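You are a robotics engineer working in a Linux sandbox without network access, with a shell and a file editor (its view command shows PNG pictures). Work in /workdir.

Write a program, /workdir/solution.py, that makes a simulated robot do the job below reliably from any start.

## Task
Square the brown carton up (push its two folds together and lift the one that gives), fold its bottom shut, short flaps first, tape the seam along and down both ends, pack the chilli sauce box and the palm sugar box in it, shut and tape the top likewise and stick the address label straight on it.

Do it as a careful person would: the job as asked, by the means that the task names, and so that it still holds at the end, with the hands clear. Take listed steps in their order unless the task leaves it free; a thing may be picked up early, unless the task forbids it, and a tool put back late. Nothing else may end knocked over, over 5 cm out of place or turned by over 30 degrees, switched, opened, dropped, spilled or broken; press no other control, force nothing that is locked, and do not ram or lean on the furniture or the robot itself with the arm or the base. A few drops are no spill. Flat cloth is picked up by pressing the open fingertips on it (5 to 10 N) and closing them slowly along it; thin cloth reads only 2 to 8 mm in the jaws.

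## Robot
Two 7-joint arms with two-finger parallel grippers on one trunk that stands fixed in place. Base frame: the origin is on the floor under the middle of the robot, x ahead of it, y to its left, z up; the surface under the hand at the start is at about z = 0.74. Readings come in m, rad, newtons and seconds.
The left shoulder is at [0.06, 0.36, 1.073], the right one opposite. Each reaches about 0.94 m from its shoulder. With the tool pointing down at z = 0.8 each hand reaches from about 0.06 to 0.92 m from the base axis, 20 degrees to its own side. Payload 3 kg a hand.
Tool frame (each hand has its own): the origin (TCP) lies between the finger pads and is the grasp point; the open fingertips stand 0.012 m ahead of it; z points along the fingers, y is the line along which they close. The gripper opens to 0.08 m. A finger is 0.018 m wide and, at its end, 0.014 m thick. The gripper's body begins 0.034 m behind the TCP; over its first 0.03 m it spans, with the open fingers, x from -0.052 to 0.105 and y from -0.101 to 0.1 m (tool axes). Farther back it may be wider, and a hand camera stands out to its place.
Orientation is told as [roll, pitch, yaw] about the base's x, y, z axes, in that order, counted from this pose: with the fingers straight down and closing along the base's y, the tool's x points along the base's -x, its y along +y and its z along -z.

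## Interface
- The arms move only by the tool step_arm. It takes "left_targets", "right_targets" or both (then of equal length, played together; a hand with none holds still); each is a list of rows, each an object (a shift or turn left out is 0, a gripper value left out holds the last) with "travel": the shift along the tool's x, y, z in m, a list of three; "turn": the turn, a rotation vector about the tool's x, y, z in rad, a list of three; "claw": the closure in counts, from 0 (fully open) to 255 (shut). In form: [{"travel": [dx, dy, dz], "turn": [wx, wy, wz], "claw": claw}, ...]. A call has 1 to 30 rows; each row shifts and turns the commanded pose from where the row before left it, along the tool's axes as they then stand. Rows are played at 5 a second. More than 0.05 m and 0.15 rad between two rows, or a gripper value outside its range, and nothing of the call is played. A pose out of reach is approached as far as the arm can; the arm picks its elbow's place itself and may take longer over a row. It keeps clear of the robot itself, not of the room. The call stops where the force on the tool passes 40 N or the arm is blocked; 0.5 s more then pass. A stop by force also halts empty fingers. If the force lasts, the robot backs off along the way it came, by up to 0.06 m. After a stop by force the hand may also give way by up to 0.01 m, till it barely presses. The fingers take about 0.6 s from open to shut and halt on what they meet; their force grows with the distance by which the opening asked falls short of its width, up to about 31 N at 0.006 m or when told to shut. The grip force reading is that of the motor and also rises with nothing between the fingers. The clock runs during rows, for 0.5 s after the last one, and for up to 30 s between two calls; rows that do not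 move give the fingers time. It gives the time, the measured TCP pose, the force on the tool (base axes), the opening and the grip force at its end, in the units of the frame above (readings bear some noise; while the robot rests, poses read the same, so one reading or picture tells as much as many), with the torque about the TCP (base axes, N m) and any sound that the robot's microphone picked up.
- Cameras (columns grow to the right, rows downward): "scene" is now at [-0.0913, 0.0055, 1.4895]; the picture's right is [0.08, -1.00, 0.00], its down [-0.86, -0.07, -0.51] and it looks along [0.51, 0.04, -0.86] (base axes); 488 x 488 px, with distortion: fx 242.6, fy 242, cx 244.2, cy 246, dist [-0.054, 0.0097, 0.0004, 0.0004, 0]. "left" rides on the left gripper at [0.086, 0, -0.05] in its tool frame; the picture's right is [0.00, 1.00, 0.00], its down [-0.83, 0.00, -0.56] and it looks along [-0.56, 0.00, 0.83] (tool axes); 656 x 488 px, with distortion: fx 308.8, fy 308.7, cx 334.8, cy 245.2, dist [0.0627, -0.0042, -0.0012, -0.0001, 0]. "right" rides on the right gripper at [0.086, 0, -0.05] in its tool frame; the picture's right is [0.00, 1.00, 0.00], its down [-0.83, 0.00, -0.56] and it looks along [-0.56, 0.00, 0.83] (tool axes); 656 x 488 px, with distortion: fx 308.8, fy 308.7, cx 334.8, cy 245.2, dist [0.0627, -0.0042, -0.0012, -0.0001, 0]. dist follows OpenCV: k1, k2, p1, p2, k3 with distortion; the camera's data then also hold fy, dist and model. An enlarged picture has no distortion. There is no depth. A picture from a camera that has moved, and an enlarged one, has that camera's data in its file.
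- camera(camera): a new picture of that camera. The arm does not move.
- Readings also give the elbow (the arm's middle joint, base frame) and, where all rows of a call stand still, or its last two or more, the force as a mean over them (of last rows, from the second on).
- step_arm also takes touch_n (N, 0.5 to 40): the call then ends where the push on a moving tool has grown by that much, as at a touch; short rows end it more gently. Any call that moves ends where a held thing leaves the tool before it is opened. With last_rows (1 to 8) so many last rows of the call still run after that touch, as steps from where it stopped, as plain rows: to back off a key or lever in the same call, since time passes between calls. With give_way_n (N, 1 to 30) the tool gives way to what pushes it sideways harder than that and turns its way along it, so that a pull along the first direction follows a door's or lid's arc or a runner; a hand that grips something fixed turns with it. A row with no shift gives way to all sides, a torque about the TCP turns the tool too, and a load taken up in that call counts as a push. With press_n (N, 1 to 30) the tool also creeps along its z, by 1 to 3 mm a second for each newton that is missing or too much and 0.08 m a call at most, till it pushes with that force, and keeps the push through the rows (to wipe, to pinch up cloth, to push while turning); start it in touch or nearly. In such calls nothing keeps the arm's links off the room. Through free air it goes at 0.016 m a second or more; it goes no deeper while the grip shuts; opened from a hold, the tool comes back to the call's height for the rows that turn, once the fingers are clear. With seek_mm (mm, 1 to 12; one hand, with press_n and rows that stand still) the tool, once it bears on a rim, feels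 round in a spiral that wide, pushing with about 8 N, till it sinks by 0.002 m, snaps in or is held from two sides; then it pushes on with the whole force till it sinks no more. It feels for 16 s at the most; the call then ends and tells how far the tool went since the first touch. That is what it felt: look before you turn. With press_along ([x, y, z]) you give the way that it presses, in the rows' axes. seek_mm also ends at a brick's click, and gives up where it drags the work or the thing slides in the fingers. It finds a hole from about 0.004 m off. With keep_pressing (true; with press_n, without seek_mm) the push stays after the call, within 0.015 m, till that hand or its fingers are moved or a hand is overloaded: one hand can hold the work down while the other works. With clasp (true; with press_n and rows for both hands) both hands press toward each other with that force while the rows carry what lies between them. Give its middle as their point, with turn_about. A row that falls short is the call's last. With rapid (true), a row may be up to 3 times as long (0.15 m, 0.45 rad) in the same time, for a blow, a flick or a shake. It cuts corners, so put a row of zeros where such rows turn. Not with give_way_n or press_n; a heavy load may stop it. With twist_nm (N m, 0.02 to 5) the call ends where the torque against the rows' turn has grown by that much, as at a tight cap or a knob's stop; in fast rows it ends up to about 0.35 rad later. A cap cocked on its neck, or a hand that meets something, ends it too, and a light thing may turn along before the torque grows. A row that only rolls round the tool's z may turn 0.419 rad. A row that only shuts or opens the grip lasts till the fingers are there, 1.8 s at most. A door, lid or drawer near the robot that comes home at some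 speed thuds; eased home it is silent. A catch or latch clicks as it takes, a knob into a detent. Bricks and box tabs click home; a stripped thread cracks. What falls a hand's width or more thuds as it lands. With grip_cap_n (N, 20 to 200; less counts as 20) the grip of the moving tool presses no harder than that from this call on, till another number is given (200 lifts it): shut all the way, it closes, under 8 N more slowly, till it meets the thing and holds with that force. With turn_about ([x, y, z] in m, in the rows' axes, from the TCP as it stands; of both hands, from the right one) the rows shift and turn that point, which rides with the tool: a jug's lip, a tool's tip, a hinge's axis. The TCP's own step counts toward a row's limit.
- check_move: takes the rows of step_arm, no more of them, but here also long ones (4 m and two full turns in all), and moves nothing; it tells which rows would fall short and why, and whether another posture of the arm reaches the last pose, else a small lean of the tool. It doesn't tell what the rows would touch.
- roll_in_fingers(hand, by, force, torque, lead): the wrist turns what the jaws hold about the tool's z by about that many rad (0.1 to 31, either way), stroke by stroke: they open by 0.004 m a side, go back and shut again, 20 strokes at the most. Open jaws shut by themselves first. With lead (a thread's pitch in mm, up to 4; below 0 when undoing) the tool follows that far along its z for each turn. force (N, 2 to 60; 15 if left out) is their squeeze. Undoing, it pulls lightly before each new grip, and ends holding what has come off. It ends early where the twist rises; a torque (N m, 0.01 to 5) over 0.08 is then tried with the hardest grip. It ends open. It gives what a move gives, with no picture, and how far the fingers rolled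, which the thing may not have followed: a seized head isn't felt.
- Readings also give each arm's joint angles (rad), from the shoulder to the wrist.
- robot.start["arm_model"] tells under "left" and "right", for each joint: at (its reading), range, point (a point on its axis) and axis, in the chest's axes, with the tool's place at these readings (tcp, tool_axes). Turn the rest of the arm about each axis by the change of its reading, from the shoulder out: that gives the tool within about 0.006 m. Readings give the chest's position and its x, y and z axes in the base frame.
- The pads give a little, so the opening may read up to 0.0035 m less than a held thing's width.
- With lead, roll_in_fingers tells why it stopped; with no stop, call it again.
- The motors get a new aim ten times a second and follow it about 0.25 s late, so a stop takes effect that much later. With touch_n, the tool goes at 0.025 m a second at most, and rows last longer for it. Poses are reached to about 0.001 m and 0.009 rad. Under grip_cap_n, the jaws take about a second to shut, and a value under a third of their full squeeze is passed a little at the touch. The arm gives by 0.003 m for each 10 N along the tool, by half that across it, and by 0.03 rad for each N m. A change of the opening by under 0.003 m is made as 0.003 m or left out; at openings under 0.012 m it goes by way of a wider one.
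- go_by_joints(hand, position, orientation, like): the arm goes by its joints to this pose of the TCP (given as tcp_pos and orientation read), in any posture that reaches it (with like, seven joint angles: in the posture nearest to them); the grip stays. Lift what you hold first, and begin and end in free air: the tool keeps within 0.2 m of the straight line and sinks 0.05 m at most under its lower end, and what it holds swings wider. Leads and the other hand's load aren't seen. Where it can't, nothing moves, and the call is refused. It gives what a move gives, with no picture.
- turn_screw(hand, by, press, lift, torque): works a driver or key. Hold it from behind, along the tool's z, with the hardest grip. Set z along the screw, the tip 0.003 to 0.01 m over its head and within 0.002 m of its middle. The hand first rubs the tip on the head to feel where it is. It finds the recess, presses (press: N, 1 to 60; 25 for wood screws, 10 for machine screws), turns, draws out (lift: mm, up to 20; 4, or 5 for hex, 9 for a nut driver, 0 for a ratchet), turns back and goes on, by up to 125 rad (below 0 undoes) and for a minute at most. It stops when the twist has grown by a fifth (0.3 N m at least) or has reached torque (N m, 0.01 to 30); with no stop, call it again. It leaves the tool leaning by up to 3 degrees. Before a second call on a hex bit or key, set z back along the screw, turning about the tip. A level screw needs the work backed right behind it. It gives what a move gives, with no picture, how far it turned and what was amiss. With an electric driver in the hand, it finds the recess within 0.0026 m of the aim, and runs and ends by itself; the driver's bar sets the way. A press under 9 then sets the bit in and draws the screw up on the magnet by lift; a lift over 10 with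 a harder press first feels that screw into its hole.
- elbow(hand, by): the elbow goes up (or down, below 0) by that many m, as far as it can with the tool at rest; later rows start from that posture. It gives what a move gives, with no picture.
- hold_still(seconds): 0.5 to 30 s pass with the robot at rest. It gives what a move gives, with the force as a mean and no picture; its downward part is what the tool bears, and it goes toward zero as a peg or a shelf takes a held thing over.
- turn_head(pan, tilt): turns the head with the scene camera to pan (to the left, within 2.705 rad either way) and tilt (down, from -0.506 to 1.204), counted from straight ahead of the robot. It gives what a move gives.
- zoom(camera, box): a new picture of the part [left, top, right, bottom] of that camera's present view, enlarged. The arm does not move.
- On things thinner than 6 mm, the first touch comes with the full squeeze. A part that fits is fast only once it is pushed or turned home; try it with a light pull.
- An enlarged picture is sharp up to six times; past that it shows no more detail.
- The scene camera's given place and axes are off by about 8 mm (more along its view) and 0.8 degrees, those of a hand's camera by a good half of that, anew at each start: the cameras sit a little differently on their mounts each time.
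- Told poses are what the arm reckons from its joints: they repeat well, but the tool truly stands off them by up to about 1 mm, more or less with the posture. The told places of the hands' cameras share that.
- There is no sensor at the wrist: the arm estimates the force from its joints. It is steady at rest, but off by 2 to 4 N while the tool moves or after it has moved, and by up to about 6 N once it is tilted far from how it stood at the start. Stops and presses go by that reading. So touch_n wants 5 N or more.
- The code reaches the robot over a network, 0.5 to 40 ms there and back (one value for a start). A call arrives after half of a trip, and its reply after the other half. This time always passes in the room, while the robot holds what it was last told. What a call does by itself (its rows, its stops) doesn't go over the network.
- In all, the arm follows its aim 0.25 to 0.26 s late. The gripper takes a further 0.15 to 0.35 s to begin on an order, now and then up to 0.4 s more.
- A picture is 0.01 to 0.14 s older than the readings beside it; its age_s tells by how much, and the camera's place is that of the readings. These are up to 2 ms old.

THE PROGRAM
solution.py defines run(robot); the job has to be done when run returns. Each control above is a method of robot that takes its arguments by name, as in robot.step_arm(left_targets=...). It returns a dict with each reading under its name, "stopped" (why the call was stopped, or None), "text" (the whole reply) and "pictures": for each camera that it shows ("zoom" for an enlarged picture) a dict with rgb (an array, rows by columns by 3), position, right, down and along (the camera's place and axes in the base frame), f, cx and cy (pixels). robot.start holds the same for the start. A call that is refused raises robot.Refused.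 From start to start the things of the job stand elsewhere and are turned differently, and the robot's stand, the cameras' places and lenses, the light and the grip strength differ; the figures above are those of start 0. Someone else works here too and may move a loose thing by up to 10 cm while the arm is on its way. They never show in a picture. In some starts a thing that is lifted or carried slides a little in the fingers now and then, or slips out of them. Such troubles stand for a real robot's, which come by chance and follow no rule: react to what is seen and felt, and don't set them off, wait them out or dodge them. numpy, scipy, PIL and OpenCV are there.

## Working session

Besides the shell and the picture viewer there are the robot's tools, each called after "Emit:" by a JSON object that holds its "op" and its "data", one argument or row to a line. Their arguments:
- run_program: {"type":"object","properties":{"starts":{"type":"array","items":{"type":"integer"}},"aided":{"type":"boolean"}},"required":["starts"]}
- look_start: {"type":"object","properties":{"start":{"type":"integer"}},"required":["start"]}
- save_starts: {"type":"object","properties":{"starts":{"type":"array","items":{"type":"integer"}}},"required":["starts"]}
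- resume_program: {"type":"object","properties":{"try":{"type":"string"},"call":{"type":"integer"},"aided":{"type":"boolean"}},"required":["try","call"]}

Start 0 reads:
t: 0.0
left_tcp_pos: [0.4459, 0.3395, 1.0109]
left_orientation: [-0.002, 0.002, 0.002]
left_contact_force: [0.0, 0.0, 0.0]
left_ft_torque: [0.0, 0.0, 0.0]
left_width: 0.08
left_finger_force: 0.0
left_joint angles: [-0.023, -0.414, 0.077, 2.665, 0.042, 0.892, 0.023]
left_elbow: [0.0081, 0.3521, 1.3952]
right_tcp_pos: [0.6436, -0.1998, 1.0247]
right_orientation: [0.0, 0.0, 0.0]
right_contact_force: [0.0, 0.0, 0.0]
right_ft_torque: [0.0, 0.0, 0.0]
right_width: 0.08
right_finger_force: 0.1
right_joint angles: [0.195, 0.213, 0.077, 1.915, -0.019, 1.014, 0.281]
right_elbow: [0.2032, -0.3249, 1.3641]
chest position: [-0.0003, -0.0001, 1.0732]
chest axes: [[1.0, 0.0004, 0.0], [-0.0004, 1.0, 0.0], [0.0, 0.0, 1.0]]
head pan, tilt: [0.077, 1.033]
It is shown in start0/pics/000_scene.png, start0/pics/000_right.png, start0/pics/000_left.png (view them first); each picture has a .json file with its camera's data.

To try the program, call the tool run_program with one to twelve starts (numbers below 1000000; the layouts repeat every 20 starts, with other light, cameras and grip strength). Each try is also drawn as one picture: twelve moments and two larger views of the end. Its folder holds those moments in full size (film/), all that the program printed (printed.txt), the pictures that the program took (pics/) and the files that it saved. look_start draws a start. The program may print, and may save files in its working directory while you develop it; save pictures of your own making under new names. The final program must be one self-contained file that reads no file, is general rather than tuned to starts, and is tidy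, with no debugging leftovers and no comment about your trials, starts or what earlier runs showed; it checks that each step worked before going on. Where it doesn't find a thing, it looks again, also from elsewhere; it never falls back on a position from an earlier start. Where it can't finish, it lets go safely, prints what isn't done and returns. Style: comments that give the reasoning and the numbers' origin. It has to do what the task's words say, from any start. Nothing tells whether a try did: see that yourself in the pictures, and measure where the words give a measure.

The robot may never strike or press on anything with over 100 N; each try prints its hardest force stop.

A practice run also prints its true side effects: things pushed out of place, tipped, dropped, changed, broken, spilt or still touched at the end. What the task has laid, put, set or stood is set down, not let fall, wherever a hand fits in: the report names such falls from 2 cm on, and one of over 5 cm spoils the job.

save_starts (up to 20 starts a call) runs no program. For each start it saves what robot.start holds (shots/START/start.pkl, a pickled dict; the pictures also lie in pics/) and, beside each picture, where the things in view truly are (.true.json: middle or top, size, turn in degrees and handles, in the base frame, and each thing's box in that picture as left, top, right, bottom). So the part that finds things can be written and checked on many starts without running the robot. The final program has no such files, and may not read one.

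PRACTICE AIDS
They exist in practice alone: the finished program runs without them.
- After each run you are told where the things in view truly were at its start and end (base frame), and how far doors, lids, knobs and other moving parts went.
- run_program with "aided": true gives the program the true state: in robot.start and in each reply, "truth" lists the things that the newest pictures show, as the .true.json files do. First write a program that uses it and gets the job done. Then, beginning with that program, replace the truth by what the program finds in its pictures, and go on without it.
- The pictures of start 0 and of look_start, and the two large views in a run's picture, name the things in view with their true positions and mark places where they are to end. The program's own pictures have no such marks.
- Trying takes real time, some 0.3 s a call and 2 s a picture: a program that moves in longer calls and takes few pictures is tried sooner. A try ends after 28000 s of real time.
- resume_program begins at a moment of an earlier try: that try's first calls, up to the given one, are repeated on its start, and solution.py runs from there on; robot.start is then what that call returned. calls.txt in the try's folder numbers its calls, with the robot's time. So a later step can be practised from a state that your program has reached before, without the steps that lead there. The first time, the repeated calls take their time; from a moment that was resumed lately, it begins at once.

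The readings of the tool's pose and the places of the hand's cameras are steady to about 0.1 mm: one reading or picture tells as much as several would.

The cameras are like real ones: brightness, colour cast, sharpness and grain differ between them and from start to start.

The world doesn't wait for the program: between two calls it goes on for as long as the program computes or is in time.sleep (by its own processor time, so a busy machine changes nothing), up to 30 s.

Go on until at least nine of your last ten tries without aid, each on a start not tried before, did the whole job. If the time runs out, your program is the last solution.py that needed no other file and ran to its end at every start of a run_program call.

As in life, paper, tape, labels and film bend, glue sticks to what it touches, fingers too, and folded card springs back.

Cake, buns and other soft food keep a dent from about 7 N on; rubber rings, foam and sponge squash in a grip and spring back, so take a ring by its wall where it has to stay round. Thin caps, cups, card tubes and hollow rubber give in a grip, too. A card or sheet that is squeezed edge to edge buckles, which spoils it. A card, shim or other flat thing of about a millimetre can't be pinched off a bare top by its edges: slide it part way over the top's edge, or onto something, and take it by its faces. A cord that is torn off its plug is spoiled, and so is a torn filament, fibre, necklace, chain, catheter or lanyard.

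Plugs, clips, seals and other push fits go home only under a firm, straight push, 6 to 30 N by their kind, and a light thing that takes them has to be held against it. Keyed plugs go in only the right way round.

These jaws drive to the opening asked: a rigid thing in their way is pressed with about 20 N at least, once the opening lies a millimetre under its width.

```bash
cd /workdir; ls -laR . | head -50; for f in start0/pics/*.json; do echo $f; cat $f; echo; done; nproc; free -g; python3 -V
```

```text
.:
total 16
drwxr-xr-x  4 agent agent 4096 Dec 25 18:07 .
drwxr-xr-x 22 root  root  4096 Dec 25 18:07 ..
drwxr-xr-x  2 agent agent 4096 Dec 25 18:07 pics
drwxr-xr-x  3 agent agent 4096 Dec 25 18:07 start0

./pics:
total 8
drwxr-xr-x 2 agent agent 4096 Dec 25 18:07 .
drwxr-xr-x 4 agent agent 4096 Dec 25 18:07 ..

./start0:
total 12
drwxr-xr-x 3 agent agent 4096 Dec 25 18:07 .
drwxr-xr-x 4 agent agent 4096 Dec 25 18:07 ..
drwxr-xr-x 2 agent agent 4096 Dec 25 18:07 pics

./start0/pics:
total 1172
drwxr-xr-x 2 agent agent   4096 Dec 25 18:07 .
drwxr-xr-x 3 agent agent   4096 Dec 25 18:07 ..
-rw-r--r-- 1 agent agent    276 Jan  1  1970 000_left.json
-rw-r--r-- 1 agent agent 442039 Jan  1  1970 000_left.png
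-rw-r--r-- 1 agent agent    278 Jan  1  1970 000_right.json
-rw-r--r-- 1 agent agent 407907 Jan  1  1970 000_right.png
-rw-r--r-- 1 agent agent    274 Jan  1  1970 000_scene.json
-rw-r--r-- 1 agent agent 327045 Jan  1  1970 000_scene.png
start0/pics/000_left.json
{"position": [0.3599, 0.3398, 1.0619], "right": [-0.0019, 1.0, -0.0005], "down": [0.8283, 0.0019, 0.5602], "along": [0.5602, 0.0006, -0.8283], "f": 308.8, "cx": 334.8, "cy": 245.2, "fy": 308.7, "dist": [0.0627, -0.0042, -0.0012, -0.0001, 0], "model": "radial", "age_s": 0.134}
start0/pics/000_right.json
{"position": [0.5576, -0.1997, 1.0748], "right": [-0.0001, 1.0, -0.0003], "down": [0.8274, 0.0003, 0.5616], "along": [0.5616, -0.0001, -0.8274], "f": 308.8, "cx": 334.8, "cy": 245.2, "fy": 308.7, "dist": [0.0627, -0.0042, -0.0012, -0.0001, 0], "model": "radial", "age_s": 0.106}
start0/pics/000_scene.json
{"position": [-0.0913, 0.0055, 1.4895], "right": [0.0769, -0.997, 0.0], "down": [-0.8568, -0.0661, -0.5113], "along": [0.5098, 0.0393, -0.8594], "f": 242.6, "cx": 244.2, "cy": 246.0, "fy": 242.0, "dist": [-0.054, 0.0097, 0.0004, 0.0004, 0], "model": "radial", "age_s": 0.13}
2
               total        used        free      shared  buff/cache   available
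Mem:               3           0           3           0           0           3
Swap:              0           0           0
Python 3.13.15
```

View /workdir/start0/pics/000_scene.png

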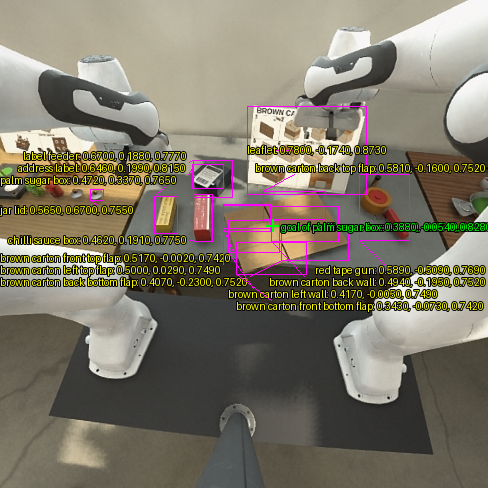

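View /workdir/start0/pics/000_right.png

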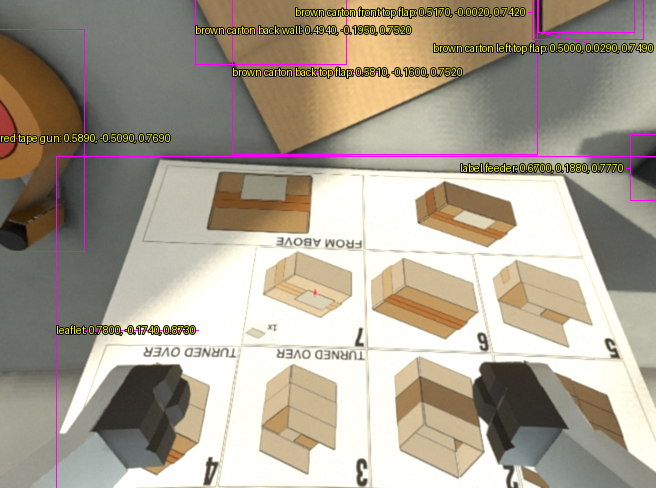

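View /workdir/start0/pics/000_left.png

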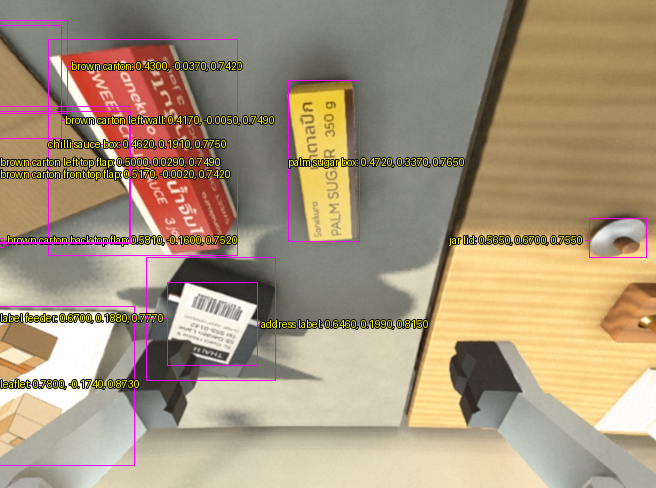

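Emit:
{"op": "save_starts", "data": {
  "starts": [0,1,2,3,4,5,6,7,8,9,10,11,12,13,14,15,16,17,18,19]
}}

```text
shots/0: start.pkl, pics/000_scene.true.json, pics/000_right.true.json, pics/000_left.true.json
shots/1: start.pkl, pics/000_scene.true.json, pics/000_right.true.json, pics/000_left.true.json
shots/2: start.pkl, pics/000_scene.true.json, pics/000_right.true.json, pics/000_left.true.json
shots/3: start.pkl, pics/000_scene.true.json, pics/000_right.true.json, pics/000_left.true.json
shots/4: start.pkl, pics/000_scene.true.json, pics/000_right.true.json, pics/000_left.true.json
shots/5: start.pkl, pics/000_scene.true.json, pics/000_right.true.json, pics/000_left.true.json
shots/6: start.pkl, pics/000_scene.true.json, pics/000_right.true.json, pics/000_left.true.json
shots/7: start.pkl, pics/000_scene.true.json, pics/000_right.true.json, pics/000_left.true.json
shots/8: start.pkl, pics/000_scene.true.json, pics/000_right.true.json, pics/000_left.true.json
shots/9: start.pkl, pics/000_scene.true.json, pics/000_right.true.json, pics/000_left.true.json
shots/10: start.pkl, pics/000_scene.true.json, pics/000_right.true.json, pics/000_left.true.json
shots/11: start.pkl, pics/000_scene.true.json, pics/000_right.true.json, pics/000_left.true.json
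shots/12: start.pkl, pics/000_scene.true.json, pics/000_right.true.json, pics/000_left.true.json
shots/13: start.pkl, pics/000_scene.true.json, pics/000_right.true.json, pics/000_left.true.json
shots/14: start.pkl, pics/000_scene.true.json, pics/000_right.true.json, pics/000_left.true.json
shots/15: start.pkl, pics/000_scene.true.json, pics/000_right.true.json, pics/000_left.true.json
shots/16: start.pkl, pics/000_scene.true.json, pics/000_right.true.json, pics/000_left.true.json
shots/17: start.pkl, pics/000_scene.true.json, pics/000_right.true.json, pics/000_left.true.json
shots/18: start.pkl, pics/000_scene.true.json, pics/000_right.true.json, pics/000_left.true.json
shots/19: start.pkl, pics/000_scene.true.json, pics/000_right.true.json, pics/000_left.true.json
```

```bash
cd /workdir; ls shots/0 shots/0/pics; python3 -c "
import json
for t in json.load(open('shots/0/pics/000_scene.true.json')).items() if isinstance(json.load(open('shots/0/pics/000_scene.true.json')),dict) else json.load(open('shots/0/pics/000_scene.true.json')): print(t)
"; python3 -c "
import pickle
d=pickle.load(open('shots/0/start.pkl','rb'))
for k,v in d.items():
    if k=='pictures': print(k,{c:list(p.keys()) for c,p in v.items()})
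    else: print(k,repr(v)[:3000])
"; pip list 2>/dev/null
```

```text
shots/0:
pics
start.pkl

shots/0/pics:
000_left.json
000_left.png
000_left.true.json
000_right.json
000_right.png
000_right.true.json
000_scene.json
000_scene.png
000_scene.true.json
('time_s', 0.0)
('things', [{'name': 'brown carton', 'centre': [0.43, -0.037, 0.742], 'size': [0.24, 0.101, 0.004], 'yaw': -68.0, 'tilt': 0, 'foot_top_z': [0.74, 0.743]}, {'name': 'chilli sauce box', 'centre': [0.462, 0.191, 0.775], 'size': [0.165, 0.055, 0.07], 'yaw': 8.0, 'tilt': 0, 'foot_top_z': [0.74, 0.81], 'box': [193, 194, 212, 241]}, {'name': 'brown carton inside', 'top': [0.388, -0.054, 0.828], 'size': [0.228, 0.158], 'yaw': -68.0}, {'name': 'palm sugar box', 'centre': [0.472, 0.337, 0.765], 'size': [0.14, 0.052, 0.05], 'yaw': -175.0, 'tilt': 0, 'foot_top_z': [0.74, 0.79], 'box': [154, 196, 177, 233]}, {'name': 'address label', 'centre': [0.646, 0.199, 0.815], 'size': [0.076, 0.114, 0.0], 'yaw': -116.0, 'tilt': 0, 'foot_top_z': [0.814, 0.816], 'box': [192, 164, 223, 188]}, {'name': 'leaflet', 'centre': [0.78, -0.174, 0.873], 'size': [0.42, 0.193, 0.265], 'yaw': -93.0, 'tilt': 0, 'foot_top_z': [0.74, 1.005], 'box': [247, 106, 366, 194]}, {'name': 'brown carton back top flap', 'centre': [0.581, -0.16, 0.752], 'handles': [[0.613, -0.147, 0.752]], 'moves': 'turns', 'axis': [-0.38, 0.93, 0.0], 'pivot': [0.541, -0.176, 0.752], 'now': 0.0, 'shut_open': [90.0, 0.0], 'box': [263, 191, 325, 219]}, {'name': 'brown carton back wall', 'centre': [0.494, -0.195, 0.752], 'moves': 'turns', 'axis': [-0.93, -0.38, 0.0], 'pivot': [0.539, -0.306, 0.75], 'now': 178.0, 'shut_open': [90.0, 0.0], 'box': [271, 206, 338, 241]}, {'name': 'label feeder', 'centre': [0.67, 0.188, 0.777], 'size': [0.12, 0.118, 0.075], 'yaw': -116.0, 'tilt': 0,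 'foot_top_z': [0.74, 0.815], 'box': [193, 160, 232, 197]}, {'name': 'brown carton back bottom flap', 'centre': [0.407, -0.23, 0.752], 'handles': [[0.389, -0.279, 0.752]], 'moves': 'turns', 'axis': [0.38, -0.93, 0.0], 'pivot': [0.447, -0.214, 0.752], 'now': 0.0, 'shut_open': [90.0, 0.0], 'box': [281, 225, 348, 260]}, {'name': 'brown carton front top flap', 'centre': [0.517, -0.002, 0.742], 'handles': [[0.549, 0.011, 0.742]], 'moves': 'turns', 'axis': [0.38, -0.93, 0.0], 'pivot': [0.477, -0.018, 0.742], 'now': 0.0, 'shut_open': [90.0, 0.0], 'box': [223, 205, 271, 228]}, {'name': 'brown carton left top flap', 'centre': [0.5, 0.029, 0.749], 'handles': [[0.532, 0.042, 0.749]], 'moves': 'turns', 'axis': [-0.38, 0.93, -0.03], 'pivot': [0.46, 0.013, 0.749], 'now': 0.0, 'shut_open': [90.0, 0.0], 'box': [223, 204, 270, 231]}, {'name': 'red tape gun', 'centre': [0.589, -0.509, 0.769], 'size': [0.307, 0.125, 0.058], 'yaw': 16.0, 'tilt': 0, 'foot_top_z': [0.74, 0.798], 'handles': [[0.504, -0.552, 0.769]], 'box': [359, 174, 409, 240]}, {'name': 'brown carton left wall', 'centre': [0.417, -0.005, 0.749], 'moves': 'turns', 'axis': [-0.93, -0.38, 0.0], 'pivot': [0.449, -0.084, 0.75], 'now': 2.0, 'shut_open': [90.0, 0.0], 'box': [228, 220, 279, 252]}, {'name': 'brown carton front bottom flap', 'centre': [0.343, -0.073, 0.742], 'handles': [[0.296, -0.05, 0.742]], 'moves': 'turns', 'axis': [-0.38, 0.93, 0.0], 'pivot': [0.383, -0.056, 0.742], 'now': 0.0, 'shut_open': [90.0, 0.0], 'box': [236, 242, 306, 274]}, {'name': 'jar lid', 'centre': [0.565, 0.67, 0.755], 'size': [0.053, 0.053, 0.03], 'yaw': -90.0, 'tilt': 0, 'foot_top_z': [0.74, 0.77], 'box': [90, 189, 103, 200]}])
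stopped None
text 't: 0.0\nleft_tcp_pos: [0.4459, 0.3395, 1.0109]\nleft_orientation: [-0.002, 0.002, 0.002]\nleft_contact_force: [0.0, 0.0, 0.0]\nleft_ft_torque: [0.0, 0.0, 0.0]\nleft_width: 0.08\nleft_finger_force: 0.0\nleft_joint angles: [-0.023, -0.414, 0.077, 2.665, 0.042, 0.892, 0.023]\nleft_elbow: [0.0081, 0.3521, 1.3952]\nright_tcp_pos: [0.6436, -0.1998, 1.0247]\nright_orientation: [0.0, 0.0, 0.0]\nright_contact_force: [0.0, 0.0, 0.0]\nright_ft_torque: [0.0, 0.0, 0.0]\nright_width: 0.08\nright_finger_force: 0.1\nright_joint angles: [0.195, 0.213, 0.077, 1.915, -0.019, 1.014, 0.281]\nright_elbow: [0.2032, -0.3249, 1.3641]\nchest position: [-0.0003, -0.0001, 1.0732]\nchest axes: [[1.0, 0.0004, 0.0], [-0.0004, 1.0, 0.0], [0.0, 0.0, 1.0]]\nhead pan, tilt: [0.077, 1.033]'
t 0.0
left_tcp_pos [0.4459, 0.3395, 1.0109]
left_orientation [-0.002, 0.002, 0.002]
left_contact_force [0.0, 0.0, 0.0]
left_ft_torque [0.0, 0.0, 0.0]
left_width 0.08
left_finger_force 0.0
left_joint angles [-0.023, -0.414, 0.077, 2.665, 0.042, 0.892, 0.023]
left_elbow [0.0081, 0.3521, 1.3952]
right_tcp_pos [0.6436, -0.1998, 1.0247]
right_orientation [0.0, 0.0, 0.0]
right_contact_force [0.0, 0.0, 0.0]
right_ft_torque [0.0, 0.0, 0.0]
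right_width 0.08
right_finger_force 0.1
right_joint angles [0.195, 0.213, 0.077, 1.915, -0.019, 1.014, 0.281]
right_elbow [0.2032, -0.3249, 1.3641]
chest position [-0.0003, -0.0001, 1.0732]
chest axes [[1.0, 0.0004, 0.0], [-0.0004, 1.0, 0.0], [0.0, 0.0, 1.0]]
head pan, tilt [0.077, 1.033]
pictures {'scene': ['position', 'right', 'down', 'along', 'f', 'cx', 'cy', 'fy', 'dist', 'model', 'age_s', 'rgb'], 'right': ['position', 'right', 'down', 'along', 'f', 'cx', 'cy', 'fy', 'dist', 'model', 'age_s', 'rgb'], 'left': ['position', 'right', 'down', 'along', 'f', 'cx', 'cy', 'fy', 'dist', 'model', 'age_s', 'rgb']}
arm_model {'left': {'at': [-0.02321, -0.41434, 0.07732, 2.66442, 0.04136, 0.89239, 0.02251], 'range': [[-2.86234, 2.86234], [-1.72788, 1.72788], [-2.86234, 2.86234], [0.10472, 3.03687], [-2.86234, 2.86234], [-0.57596, 3.12414], [-3.64774, 2.07694]], 'point': [[0.06, 0.36, 0.0], [0.06, 0.36, 0.0], [-0.0672, 0.357, 0.2893], [0.0082, 0.3524, 0.3224], [0.3585, 0.3413, 0.145], [0.3585, 0.3413, 0.145], [0.4463, 0.3393, 0.0379]], 'axis': [[0.0, 0.0, -1.0], [-0.0233, 0.9997, 0.0], [0.4025, 0.0094, -0.9154], [0.0475, 0.9984, 0.0311], [-0.7774, 0.0174, 0.6288], [0.0215, 0.9998, -0.0011], [0.0016, 0.001, 1.0]], 'slides': [False, False, False, False, False, False, False], 'tcp': [0.4462, 0.3392, -0.0621], 'tool_axes': [[-1.0, -0.0011, 0.0016], [-0.0011, 1.0, -0.001], [-0.0016, -0.001, -1.0]]}, 'right': {'at': [0.19565, 0.2131, 0.07645, 1.91498, -0.01955, 1.01439, 0.28135], 'range': [[-2.86234, 2.86234], [-1.72788, 1.72788], [-2.86234, 2.86234], [0.10472, 3.03687], [-2.86234, 2.86234], [-0.57596, 3.12414], [-3.64774, 2.07694]], 'point': [[0.06, -0.36, 0.0], [0.06, -0.36, 0.0], [0.1255, -0.347, 0.3089], [0.2032, -0.3252, 0.2915], [0.5588, -0.2244, 0.1587], [0.5588, -0.2244, 0.1587],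 [0.6434, -0.2, 0.0517]], 'axis': [[0.0, 0.0, 1.0], [-0.1945, 0.9809, 0.0], [0.2074, 0.0411, 0.9774], [-0.2671, 0.9635, 0.0161], [0.816, 0.2351, -0.5282], [-0.2771, 0.9608, -0.0005], [0.0001, -0.0005, -1.0]], 'slides': [False, False, False, False, False, False, False], 'tcp': [0.6434, -0.2001, -0.0483], 'tool_axes': [[-1.0, 0.0006, -0.0001], [0.0006, 1.0, -0.0005], [0.0001, -0.0005, -1.0]]}}
```

```bash
cd /workdir; python3 - <<'E'
import json,pickle
for s in range(20):
    th={}
    for c in ['scene','left','right']:
        for t in json.load(open(f'shots/{s}/pics/000_{c}.true.json'))['things']: th[t['name']]=t
    d=pickle.load(open(f'shots/{s}/start.pkl','rb'))
    print('==',s,d['left_tcp_pos'],d['right_tcp_pos'],d['chest position'],d['head pan, tilt'])
    for n,t in th.items():
        if 'moves' in t: continue
        print('   ',n,t.get('centre',t.get('top')),t['size'],t['yaw'])
E
python3 -c "import mujoco" ; python3 -c "import cv2,scipy,numpy;print(cv2.__version__,scipy.__version__,numpy.__version__)"; python3 -c "import matplotlib"; which gcc g++
```

```text
== 0 [0.4459, 0.3395, 1.0109] [0.6436, -0.1998, 1.0247] [-0.0003, -0.0001, 1.0732] [0.077, 1.033]
    brown carton [0.43, -0.037, 0.742] [0.24, 0.101, 0.004] -68.0
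    chilli sauce box [0.462, 0.191, 0.775] [0.165, 0.055, 0.07] 8.0
    brown carton inside [0.388, -0.054, 0.828] [0.228, 0.158] -68.0
    palm sugar box [0.472, 0.337, 0.765] [0.14, 0.052, 0.05] -175.0
    address label [0.646, 0.199, 0.815] [0.076, 0.114, 0.0] -116.0
    leaflet [0.78, -0.174, 0.873] [0.42, 0.193, 0.265] -93.0
    label feeder [0.67, 0.188, 0.777] [0.12, 0.118, 0.075] -116.0
    red tape gun [0.589, -0.509, 0.769] [0.307, 0.125, 0.058] 16.0
    jar lid [0.565, 0.67, 0.755] [0.053, 0.053, 0.03] -90.0
== 1 [0.4323, 0.3107, 1.0562] [0.538, -0.1772, 1.0405] [0.0001, 0.0001, 1.0729] [0.319, 0.709]
    brown carton [0.568, -0.043, 0.742] [0.24, 0.101, 0.004] -82.0
    chilli sauce box [0.486, 0.154, 0.775] [0.165, 0.055, 0.07] 1.0
    brown carton inside [0.524, -0.049, 0.828] [0.228, 0.158] -82.0
    palm sugar box [0.529, 0.325, 0.765] [0.14, 0.052, 0.05] 56.0
    address label [0.673, 0.227, 0.815] [0.076, 0.114, 0.0] -98.0
    label feeder [0.699, 0.223, 0.777] [0.12, 0.118, 0.075] -98.0
    leaflet [0.899, -0.094, 0.873] [0.42, 0.193, 0.265] -103.0
    red tape gun [0.695, -0.485, 0.769] [0.307, 0.125, 0.058] 22.0
== 2 [0.542, 0.3198, 1.0405] [0.494, -0.1486, 1.0153] [-0.0, -0.0, 1.073] [0.101, 0.784]
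    brown carton [0.577, -0.103, 0.742] [0.24, 0.101, 0.004] -88.0
    chilli sauce box [0.614, 0.185, 0.775] [0.165, 0.055, 0.07] -94.0
    brown carton inside [0.533, -0.105, 0.828] [0.228, 0.158] -88.0
    palm sugar box [0.521, 0.249, 0.765] [0.14, 0.052, 0.05] -85.0
    address label [0.79, 0.13, 0.815] [0.076, 0.114, 0.0] -110.0
    label feeder [0.815, 0.122, 0.777] [0.12, 0.118, 0.075] -110.0
== 3 [0.5937, 0.241, 1.0572] [0.4993, -0.2121, 1.0858] [0.0001, 0.0, 1.073] [0.012, 0.625]
    brown carton [0.605, -0.145, 0.742] [0.24, 0.101, 0.004] -90.0
    chilli sauce box [0.534, 0.062, 0.775] [0.165, 0.055, 0.07] 26.0
    brown carton inside [0.56, -0.145, 0.828] [0.228, 0.158] -90.0
    palm sugar box [0.547, 0.264, 0.765] [0.14, 0.052, 0.05] -136.0
    address label [0.725, 0.105, 0.815] [0.076, 0.114, 0.0] -90.0
    label feeder [0.751, 0.105, 0.777] [0.12, 0.118, 0.075] -90.0
== 4 [0.4979, 0.1654, 1.0956] [0.5426, -0.2559, 1.0622] [0.0, -0.0001, 1.073] [0.077, 0.925]
    brown carton [0.605, -0.145, 0.742] [0.24, 0.101, 0.004] -90.0
    chilli sauce box [0.504, 0.037, 0.775] [0.165, 0.055, 0.07] -7.0
    brown carton inside [0.56, -0.145, 0.828] [0.228, 0.158] -90.0
    palm sugar box [0.49, 0.192, 0.765] [0.14, 0.052, 0.05] -154.0
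    address label [0.725, 0.105, 0.815] [0.076, 0.114, 0.0] -90.0
    label feeder [0.751, 0.105, 0.777] [0.12, 0.118, 0.075] -90.0
    red tape gun [0.624, -0.571, 0.769] [0.307, 0.125, 0.058] 10.0
== 5 [0.5786, 0.306, 1.0686] [0.5669, -0.2553, 1.0541] [-0.0001, -0.0, 1.0729] [0.131, 0.892]
    brown carton [0.582, -0.121, 0.742] [0.24, 0.101, 0.004] -85.0
    chilli sauce box [0.558, 0.119, 0.775] [0.165, 0.055, 0.07] 170.0
    brown carton inside [0.538, -0.124, 0.828] [0.228, 0.158] -85.0
    palm sugar box [0.578, 0.225, 0.765] [0.14, 0.052, 0.05] 10.0
    address label [0.725, 0.155, 0.815] [0.076, 0.114, 0.0] -90.0
    label feeder [0.751, 0.155, 0.777] [0.12, 0.118, 0.075] -90.0
    red tape gun [0.624, -0.521, 0.769] [0.307, 0.125, 0.058] 10.0
== 6 [0.4948, 0.1416, 1.0844] [0.5247, -0.2496, 1.0707] [-0.0001, -0.0, 1.0731] [0.072, 0.789]
    brown carton [0.711, -0.214, 0.742] [0.24, 0.101, 0.004] -113.0
    chilli sauce box [0.718, -0.005, 0.775] [0.165, 0.055, 0.07] -163.0
    brown carton inside [0.67, -0.197, 0.828] [0.228, 0.158] -113.0
    palm sugar box [0.581, 0.215, 0.765] [0.14, 0.052, 0.05] 112.0
    address label [0.756, 0.176, 0.815] [0.076, 0.114, 0.0] -122.0
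    label feeder [0.778, 0.162, 0.777] [0.12, 0.118, 0.075] -122.0
== 7 [0.5377, 0.3841, 1.0822] [0.5914, -0.1486, 1.0302] [-0.0001, -0.0001, 1.0731] [0.154, 0.724]
    brown carton [0.541, -0.046, 0.742] [0.24, 0.101, 0.004] -89.0
    chilli sauce box [0.477, 0.157, 0.775] [0.165, 0.055, 0.07] -4.0
    brown carton inside [0.496, -0.046, 0.828] [0.228, 0.158] -89.0
    palm sugar box [0.494, 0.284, 0.765] [0.14, 0.052, 0.05] 49.0
    address label [0.669, 0.27, 0.815] [0.076, 0.114, 0.0] -125.0
    label feeder [0.691, 0.255, 0.777] [0.12, 0.118, 0.075] -125.0
    leaflet [0.917, -0.047, 0.873] [0.42, 0.193, 0.265] -90.0
    red tape gun [0.648, -0.433, 0.769] [0.307, 0.125, 0.058] 4.0
== 8 [0.583, 0.2933, 1.0816] [0.5979, -0.2189, 1.0712] [0.0001, 0.0, 1.0731] [0.058, 0.681]
    brown carton [0.575, -0.077, 0.742] [0.24, 0.101, 0.004] -80.0
    chilli sauce box [0.495, 0.137, 0.775] [0.165, 0.055, 0.07] 1.0
    brown carton inside [0.532, -0.085, 0.828] [0.228, 0.158] -80.0
    palm sugar box [0.519, 0.315, 0.765] [0.14, 0.052, 0.05] 105.0
    address label [0.658, 0.231, 0.815] [0.076, 0.114, 0.0] -90.0
    label feeder [0.684, 0.231, 0.777] [0.12, 0.118, 0.075] -90.0
    red tape gun [0.622, -0.462, 0.769] [0.307, 0.125, 0.058] 30.0
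    leaflet [0.92, -0.209, 0.873] [0.42, 0.193, 0.265] -85.0
== 9 [0.5637, 0.2017, 1.0054] [0.6254, -0.301, 1.0757] [0.0, -0.0002, 1.0729] [-0.04, 0.89]
    brown carton [0.555, -0.145, 0.742] [0.24, 0.101, 0.004] -90.0
    chilli sauce box [0.461, 0.068, 0.775] [0.165, 0.055, 0.07] -9.0
    brown carton inside [0.51, -0.145, 0.828] [0.228, 0.158] -90.0
    palm sugar box [0.463, 0.253, 0.765] [0.14, 0.052, 0.05] -133.0
    address label [0.675, 0.105, 0.815] [0.076, 0.114, 0.0] -90.0
    label feeder [0.701, 0.105, 0.777] [0.12, 0.118, 0.075] -90.0
    leaflet [0.914, -0.23, 0.873] [0.42, 0.193, 0.265] -90.0
    red tape gun [0.574, -0.571, 0.769] [0.307, 0.125, 0.058] 10.0
== 10 [0.5082, 0.0922, 1.0632] [0.506, -0.3693, 1.1047] [0.0, 0.0001, 1.0729] [-0.096, 0.876]
    brown carton [0.605, -0.245, 0.742] [0.24, 0.101, 0.004] -90.0
    chilli sauce box [0.55, -0.04, 0.775] [0.165, 0.055, 0.07] 2.0
    brown carton inside [0.56, -0.245, 0.828] [0.228, 0.158] -90.0
    palm sugar box [0.616, 0.131, 0.765] [0.14, 0.052, 0.05] -1.0
    address label [0.725, 0.005, 0.815] [0.076, 0.114, 0.0] -90.0
    label feeder [0.751, 0.005, 0.777] [0.12, 0.118, 0.075] -90.0
== 11 [0.5252, 0.1372, 1.0715] [0.5813, -0.2715, 1.0422] [-0.0001, -0.0001, 1.073] [-0.04, 0.805]
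    brown carton [0.553, -0.16, 0.742] [0.24, 0.101, 0.004] -76.0
    chilli sauce box [0.554, 0.027, 0.775] [0.165, 0.055, 0.07] -5.0
    brown carton inside [0.51, -0.171, 0.828] [0.228, 0.158] -76.0
    palm sugar box [0.564, 0.216, 0.765] [0.14, 0.052, 0.05] -96.0
    address label [0.763, 0.015, 0.815] [0.076, 0.114, 0.0] -74.0
    label feeder [0.788, 0.022, 0.777] [0.12, 0.118, 0.075] -74.0
    leaflet [0.958, -0.31, 0.873] [0.42, 0.193, 0.265] -75.0
== 12 [0.5142, 0.1531, 1.0351] [0.5397, -0.3352, 1.0779] [-0.0, 0.0002, 1.0729] [-0.286, 1.033]
    brown carton [0.454, -0.207, 0.742] [0.24, 0.101, 0.004] -97.0
    chilli sauce box [0.461, -0.003, 0.775] [0.165, 0.055, 0.07] 173.0
    brown carton inside [0.409, -0.202, 0.828] [0.228, 0.158] -97.0
    palm sugar box [0.499, 0.156, 0.765] [0.14, 0.052, 0.05] -67.0
    address label [0.642, 0.071, 0.815] [0.076, 0.114, 0.0] -115.0
    label feeder [0.665, 0.061, 0.777] [0.12, 0.118, 0.075] -115.0
    red tape gun [0.569, -0.564, 0.769] [0.307, 0.125, 0.058] 7.0
    leaflet [0.862, -0.32, 0.873] [0.42, 0.193, 0.265] -85.0
== 13 [0.5992, 0.1541, 1.0539] [0.4536, -0.2791, 1.1075] [-0.0001, -0.0, 1.073] [-0.007, 0.927]
    brown carton [0.564, -0.193, 0.742] [0.24, 0.101, 0.004] -99.0
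    chilli sauce box [0.487, -0.001, 0.775] [0.165, 0.055, 0.07] 8.0
    brown carton inside [0.52, -0.187, 0.828] [0.228, 0.158] -99.0
    palm sugar box [0.556, 0.196, 0.765] [0.14, 0.052, 0.05] 94.0
    address label [0.651, 0.131, 0.815] [0.076, 0.114, 0.0] -77.0
    label feeder [0.677, 0.137, 0.777] [0.12, 0.118, 0.075] -77.0
== 14 [0.6165, 0.175, 1.0813] [0.5384, -0.251, 1.0488] [-0.0, -0.0002, 1.0731] [-0.099, 0.656]
    brown carton [0.586, -0.182, 0.742] [0.24, 0.101, 0.004] -105.0
    chilli sauce box [0.514, 0.034, 0.775] [0.165, 0.055, 0.07] 23.0
    brown carton inside [0.543, -0.17, 0.828] [0.228, 0.158] -105.0
    palm sugar box [0.476, 0.191, 0.765] [0.14, 0.052, 0.05] -138.0
    address label [0.704, 0.042, 0.815] [0.076, 0.114, 0.0] -104.0
    label feeder [0.73, 0.036, 0.777] [0.12, 0.118, 0.075] -104.0
== 15 [0.5152, 0.165, 1.0524] [0.4576, -0.2613, 1.0184] [-0.0, 0.0001, 1.0731] [-0.042, 0.806]
    brown carton [0.562, -0.206, 0.742] [0.24, 0.101, 0.004] -79.0
    chilli sauce box [0.552, 0.006, 0.775] [0.165, 0.055, 0.07] 30.0
    brown carton inside [0.518, -0.215, 0.828] [0.228, 0.158] -79.0
    palm sugar box [0.58, 0.244, 0.765] [0.14, 0.052, 0.05] -138.0
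    address label [0.791, 0.052, 0.815] [0.076, 0.114, 0.0] -90.0
    label feeder [0.817, 0.052, 0.777] [0.12, 0.118, 0.075] -90.0
    red tape gun [0.636, -0.573, 0.769] [0.307, 0.125, 0.058] 13.0
== 16 [0.6308, 0.1161, 1.1065] [0.4767, -0.3179, 1.0268] [-0.0, -0.0001, 1.073] [-0.021, 0.993]
    brown carton [0.508, -0.203, 0.742] [0.24, 0.101, 0.004] -77.0
    chilli sauce box [0.466, 0.046, 0.775] [0.165, 0.055, 0.07] 4.0
    brown carton inside [0.465, -0.213, 0.828] [0.228, 0.158] -77.0
    palm sugar box [0.532, 0.141, 0.765] [0.14, 0.052, 0.05] -6.0
    address label [0.684, 0.076, 0.815] [0.076, 0.114, 0.0] -123.0
    label feeder [0.706, 0.062, 0.777] [0.12, 0.118, 0.075] -123.0
    red tape gun [0.653, -0.632, 0.769] [0.307, 0.125, 0.058] 28.0
== 17 [0.6598, 0.1842, 1.0546] [0.5306, -0.3884, 1.0956] [0.0001, -0.0001, 1.0731] [-0.154, 0.81]
    brown carton [0.567, -0.235, 0.742] [0.24, 0.101, 0.004] -76.0
    chilli sauce box [0.446, 0.065, 0.775] [0.165, 0.055, 0.07] 100.0
    brown carton inside [0.524, -0.245, 0.828] [0.228, 0.158] -76.0
    palm sugar box [0.64, 0.181, 0.765] [0.14, 0.052, 0.05] 26.0
    address label [0.64, 0.007, 0.815] [0.076, 0.114, 0.0] -73.0
    label feeder [0.665, 0.015, 0.777] [0.12, 0.118, 0.075] -73.0
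    jar lid [0.615, 0.47, 0.755] [0.053, 0.053, 0.03] -90.0
    red tape gun [0.574, -0.645, 0.769] [0.307, 0.125, 0.058] -8.0
== 18 [0.5232, 0.234, 1.0403] [0.5253, -0.2449, 1.0635] [-0.0001, 0.0001, 1.073] [0.016, 0.97]
    brown carton [0.559, -0.166, 0.742] [0.24, 0.101, 0.004] -118.0
    chilli sauce box [0.46, 0.091, 0.775] [0.165, 0.055, 0.07] -13.0
    brown carton inside [0.52, -0.145, 0.828] [0.228, 0.158] -118.0
    palm sugar box [0.57, 0.27, 0.765] [0.14, 0.052, 0.05] -123.0
    address label [0.625, 0.055, 0.815] [0.076, 0.114, 0.0] -83.0
    label feeder [0.651, 0.059, 0.777] [0.12, 0.118, 0.075] -83.0
    leaflet [0.867, -0.207, 0.873] [0.42, 0.193, 0.265] -80.0
    red tape gun [0.621, -0.54, 0.769] [0.307, 0.125, 0.058] 2.0
== 19 [0.5644, 0.017, 1.0771] [0.4939, -0.4763, 1.0308] [-0.0, 0.0, 1.073] [-0.086, 0.845]
    brown carton [0.515, -0.264, 0.742] [0.24, 0.101, 0.004] -78.0
    chilli sauce box [0.398, -0.048, 0.775] [0.165, 0.055, 0.07] -36.0
    brown carton inside [0.471, -0.273, 0.828] [0.228, 0.158] -78.0
    palm sugar box [0.468, 0.145, 0.765] [0.14, 0.052, 0.05] -18.0
    address label [0.556, 0.016, 0.815] [0.076, 0.114, 0.0] -86.0
    label feeder [0.582, 0.018, 0.777] [0.12, 0.118, 0.075] -86.0
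    red tape gun [0.522, -0.624, 0.769] [0.307, 0.125, 0.058] 13.0
    leaflet [0.83, -0.256, 0.873] [0.42, 0.193, 0.265] -77.0
4.12.0 1.16.1 2.3.5Traceback (most recent call last):
  File "<string>", line 1, in <module>
    import matplotlib
ModuleNotFoundError: No module named 'matplotlib'
which: no gcc in (/usr/local/sbin:/usr/local/bin:/usr/sbin:/usr/bin:/sbin:/bin)
which: no g++ in (/usr/local/sbin:/usr/local/bin:/usr/sbin:/usr/bin:/sbin:/bin)
```

```bash
cd /workdir; python3 - <<'E'
from PIL import Image
W=Image.new('RGB',(4*400,5*250))
for s in range(20):
    im=Image.open(f'shots/{s}/pics/000_scene.png').crop((60,80,460,330))
    W.paste(im,((s%4)*400,(s//4)*250))
W.save('/tmp/all.png')
E
```

```text
(no output)
```

View /tmp/all.png

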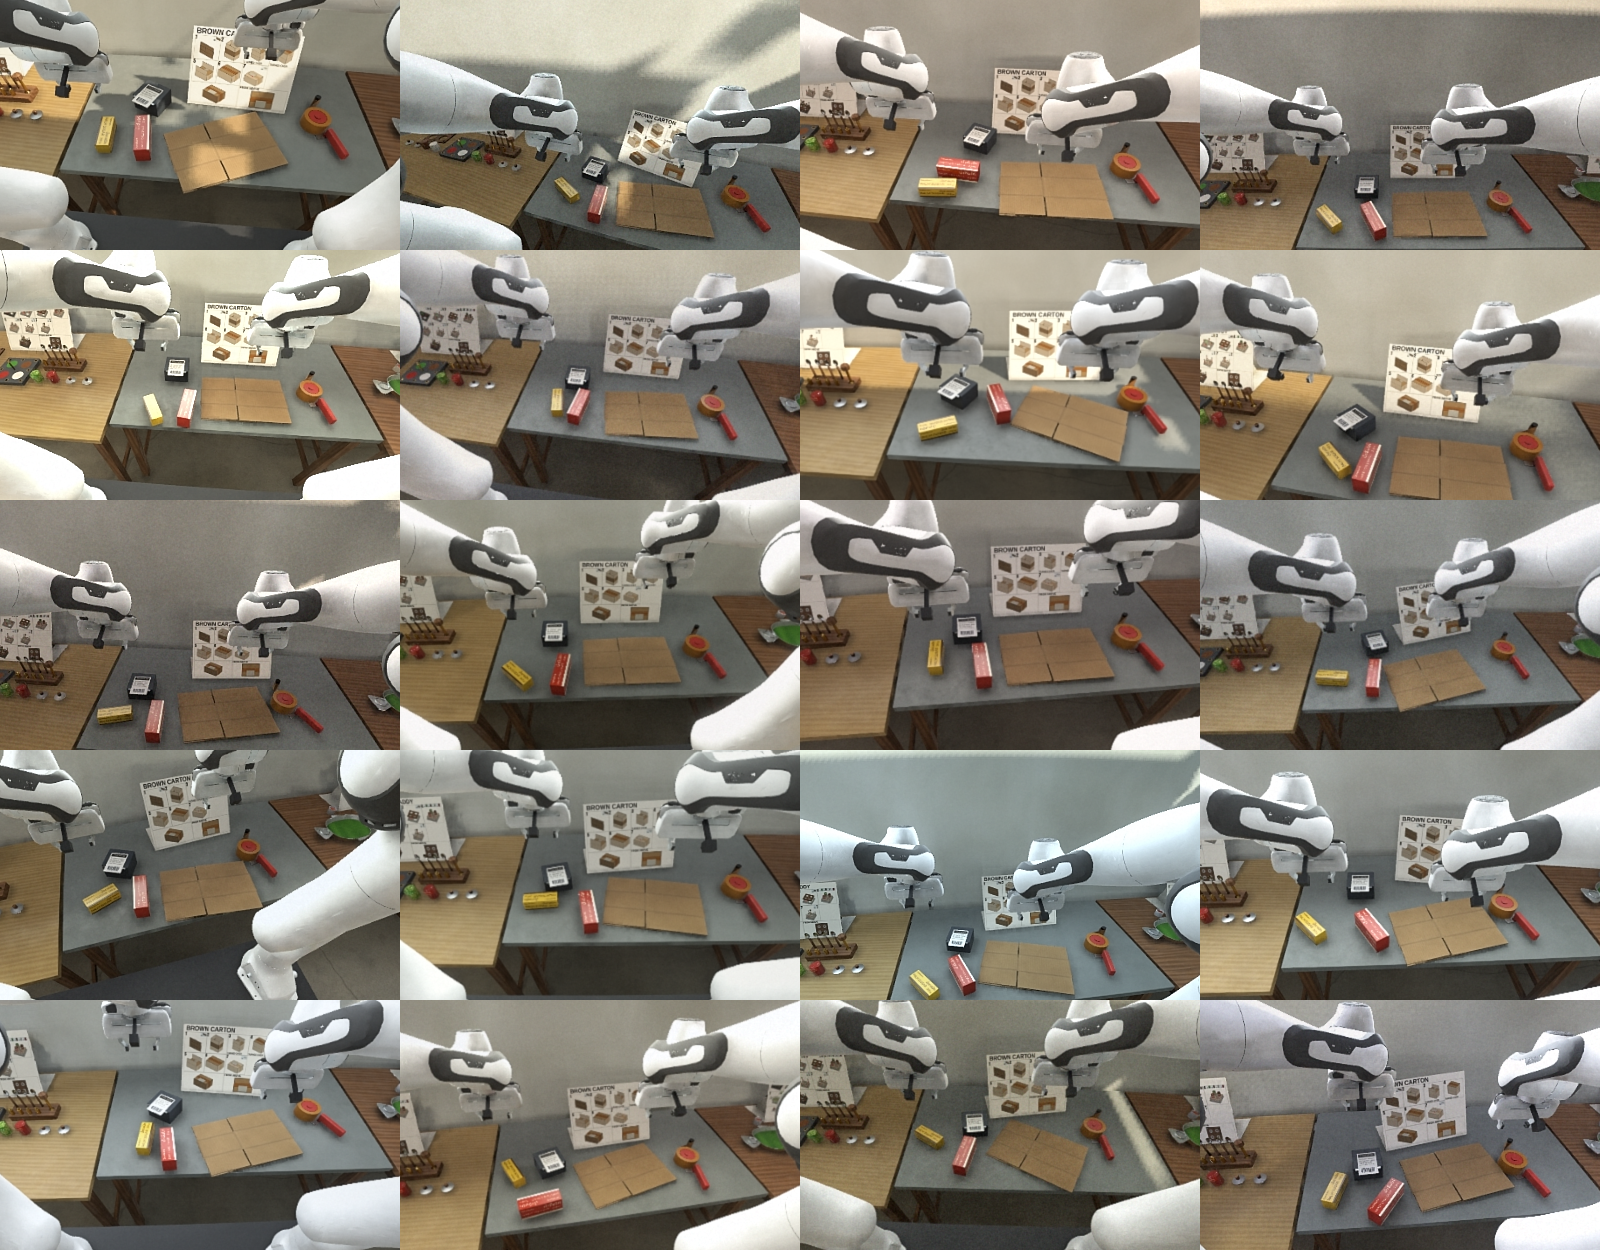

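```bash
cd /workdir; python3 -c "import mujoco; print(mujoco.__version__)"; mkdir -p dev; cat > dev/base.py <<'E'
import numpy as np, cv2
from scipy.spatial.transform import Rotation as Rot
R0=np.diag([-1.,1.,-1.])
def rpy2R(o): return Rot.from_euler('xyz',o).as_matrix()@R0
def R2rpy(R): return Rot.from_matrix(R@R0.T).as_euler('xyz')
class B:
    def __init__(s,robot):
        s.r=robot; s.last=robot.start; s.cmd={}
        for h in('left','right'): s.sync(h)
    def sync(s,h): s.cmd[h]=(np.array(s.last[h+'_tcp_pos']),rpy2R(s.last[h+'_orientation']))
    def rows(s,h,p,R,n=None,v=0.045,w=0.14):
        p0,Ra=s.cmd[h]; d=np.array(p)-p0; rv=Rot.from_matrix(Ra.T@R).as_rotvec()
        n=n or max(1,int(np.ceil(max(np.linalg.norm(d)/v,np.linalg.norm(rv)/w))))
        out=[]
        for i in range(n):
            Ri=Ra@Rot.from_rotvec(rv*i/n).as_matrix()
            out.append({'travel':(Ri.T@d/n).tolist(),'turn':(rv/n).tolist()})
        s.cmd[h]=(np.array(p,float),R)
        return out
    def go(s,h,p,o,**k):
        R=rpy2R(o) if np.ndim(o)==1 else o
        rows=s.rows(h,p,R)
        for i in range(0,len(rows),30):
            s.last=s.r.step_arm(**{h+'_targets':rows[i:i+30]},**k)
            if s.last['stopped']: print('STOP',s.last['stopped']); s.sync(h); break
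        return s.last
E
cat > /tmp/m.py <<'E'
def run(robot):
    b=B(robot)
    print(robot.start.get('truth'))
    r=b.go('left',[0.45,0.45,1.1],[0,0,0])
    print(r['text'], r.keys())
    b.go('right',[0.45,-0.6,1.1],[0,0,0])
    r=robot.turn_head(pan=-0.1,tilt=0.7)
    print(r['text'])
    robot.camera(camera='scene')
    r=robot.zoom(camera='scene',box=[190,170,330,280])
    print(r['text'])
    robot.zoom(camera='scene',box=[310,240,420,350])
    robot.zoom(camera='scene',box=[130,230,220,320])
    b.go('right',[0.62,-0.57,0.98],[0,0,0])
    robot.camera(camera='right')
    b.go('left',[0.68,0.105,0.95],[0,0,0])
    robot.camera(camera='left')
E
cat dev/base.py /tmp/m.py > solution.py
```

```text
3.10.0
```

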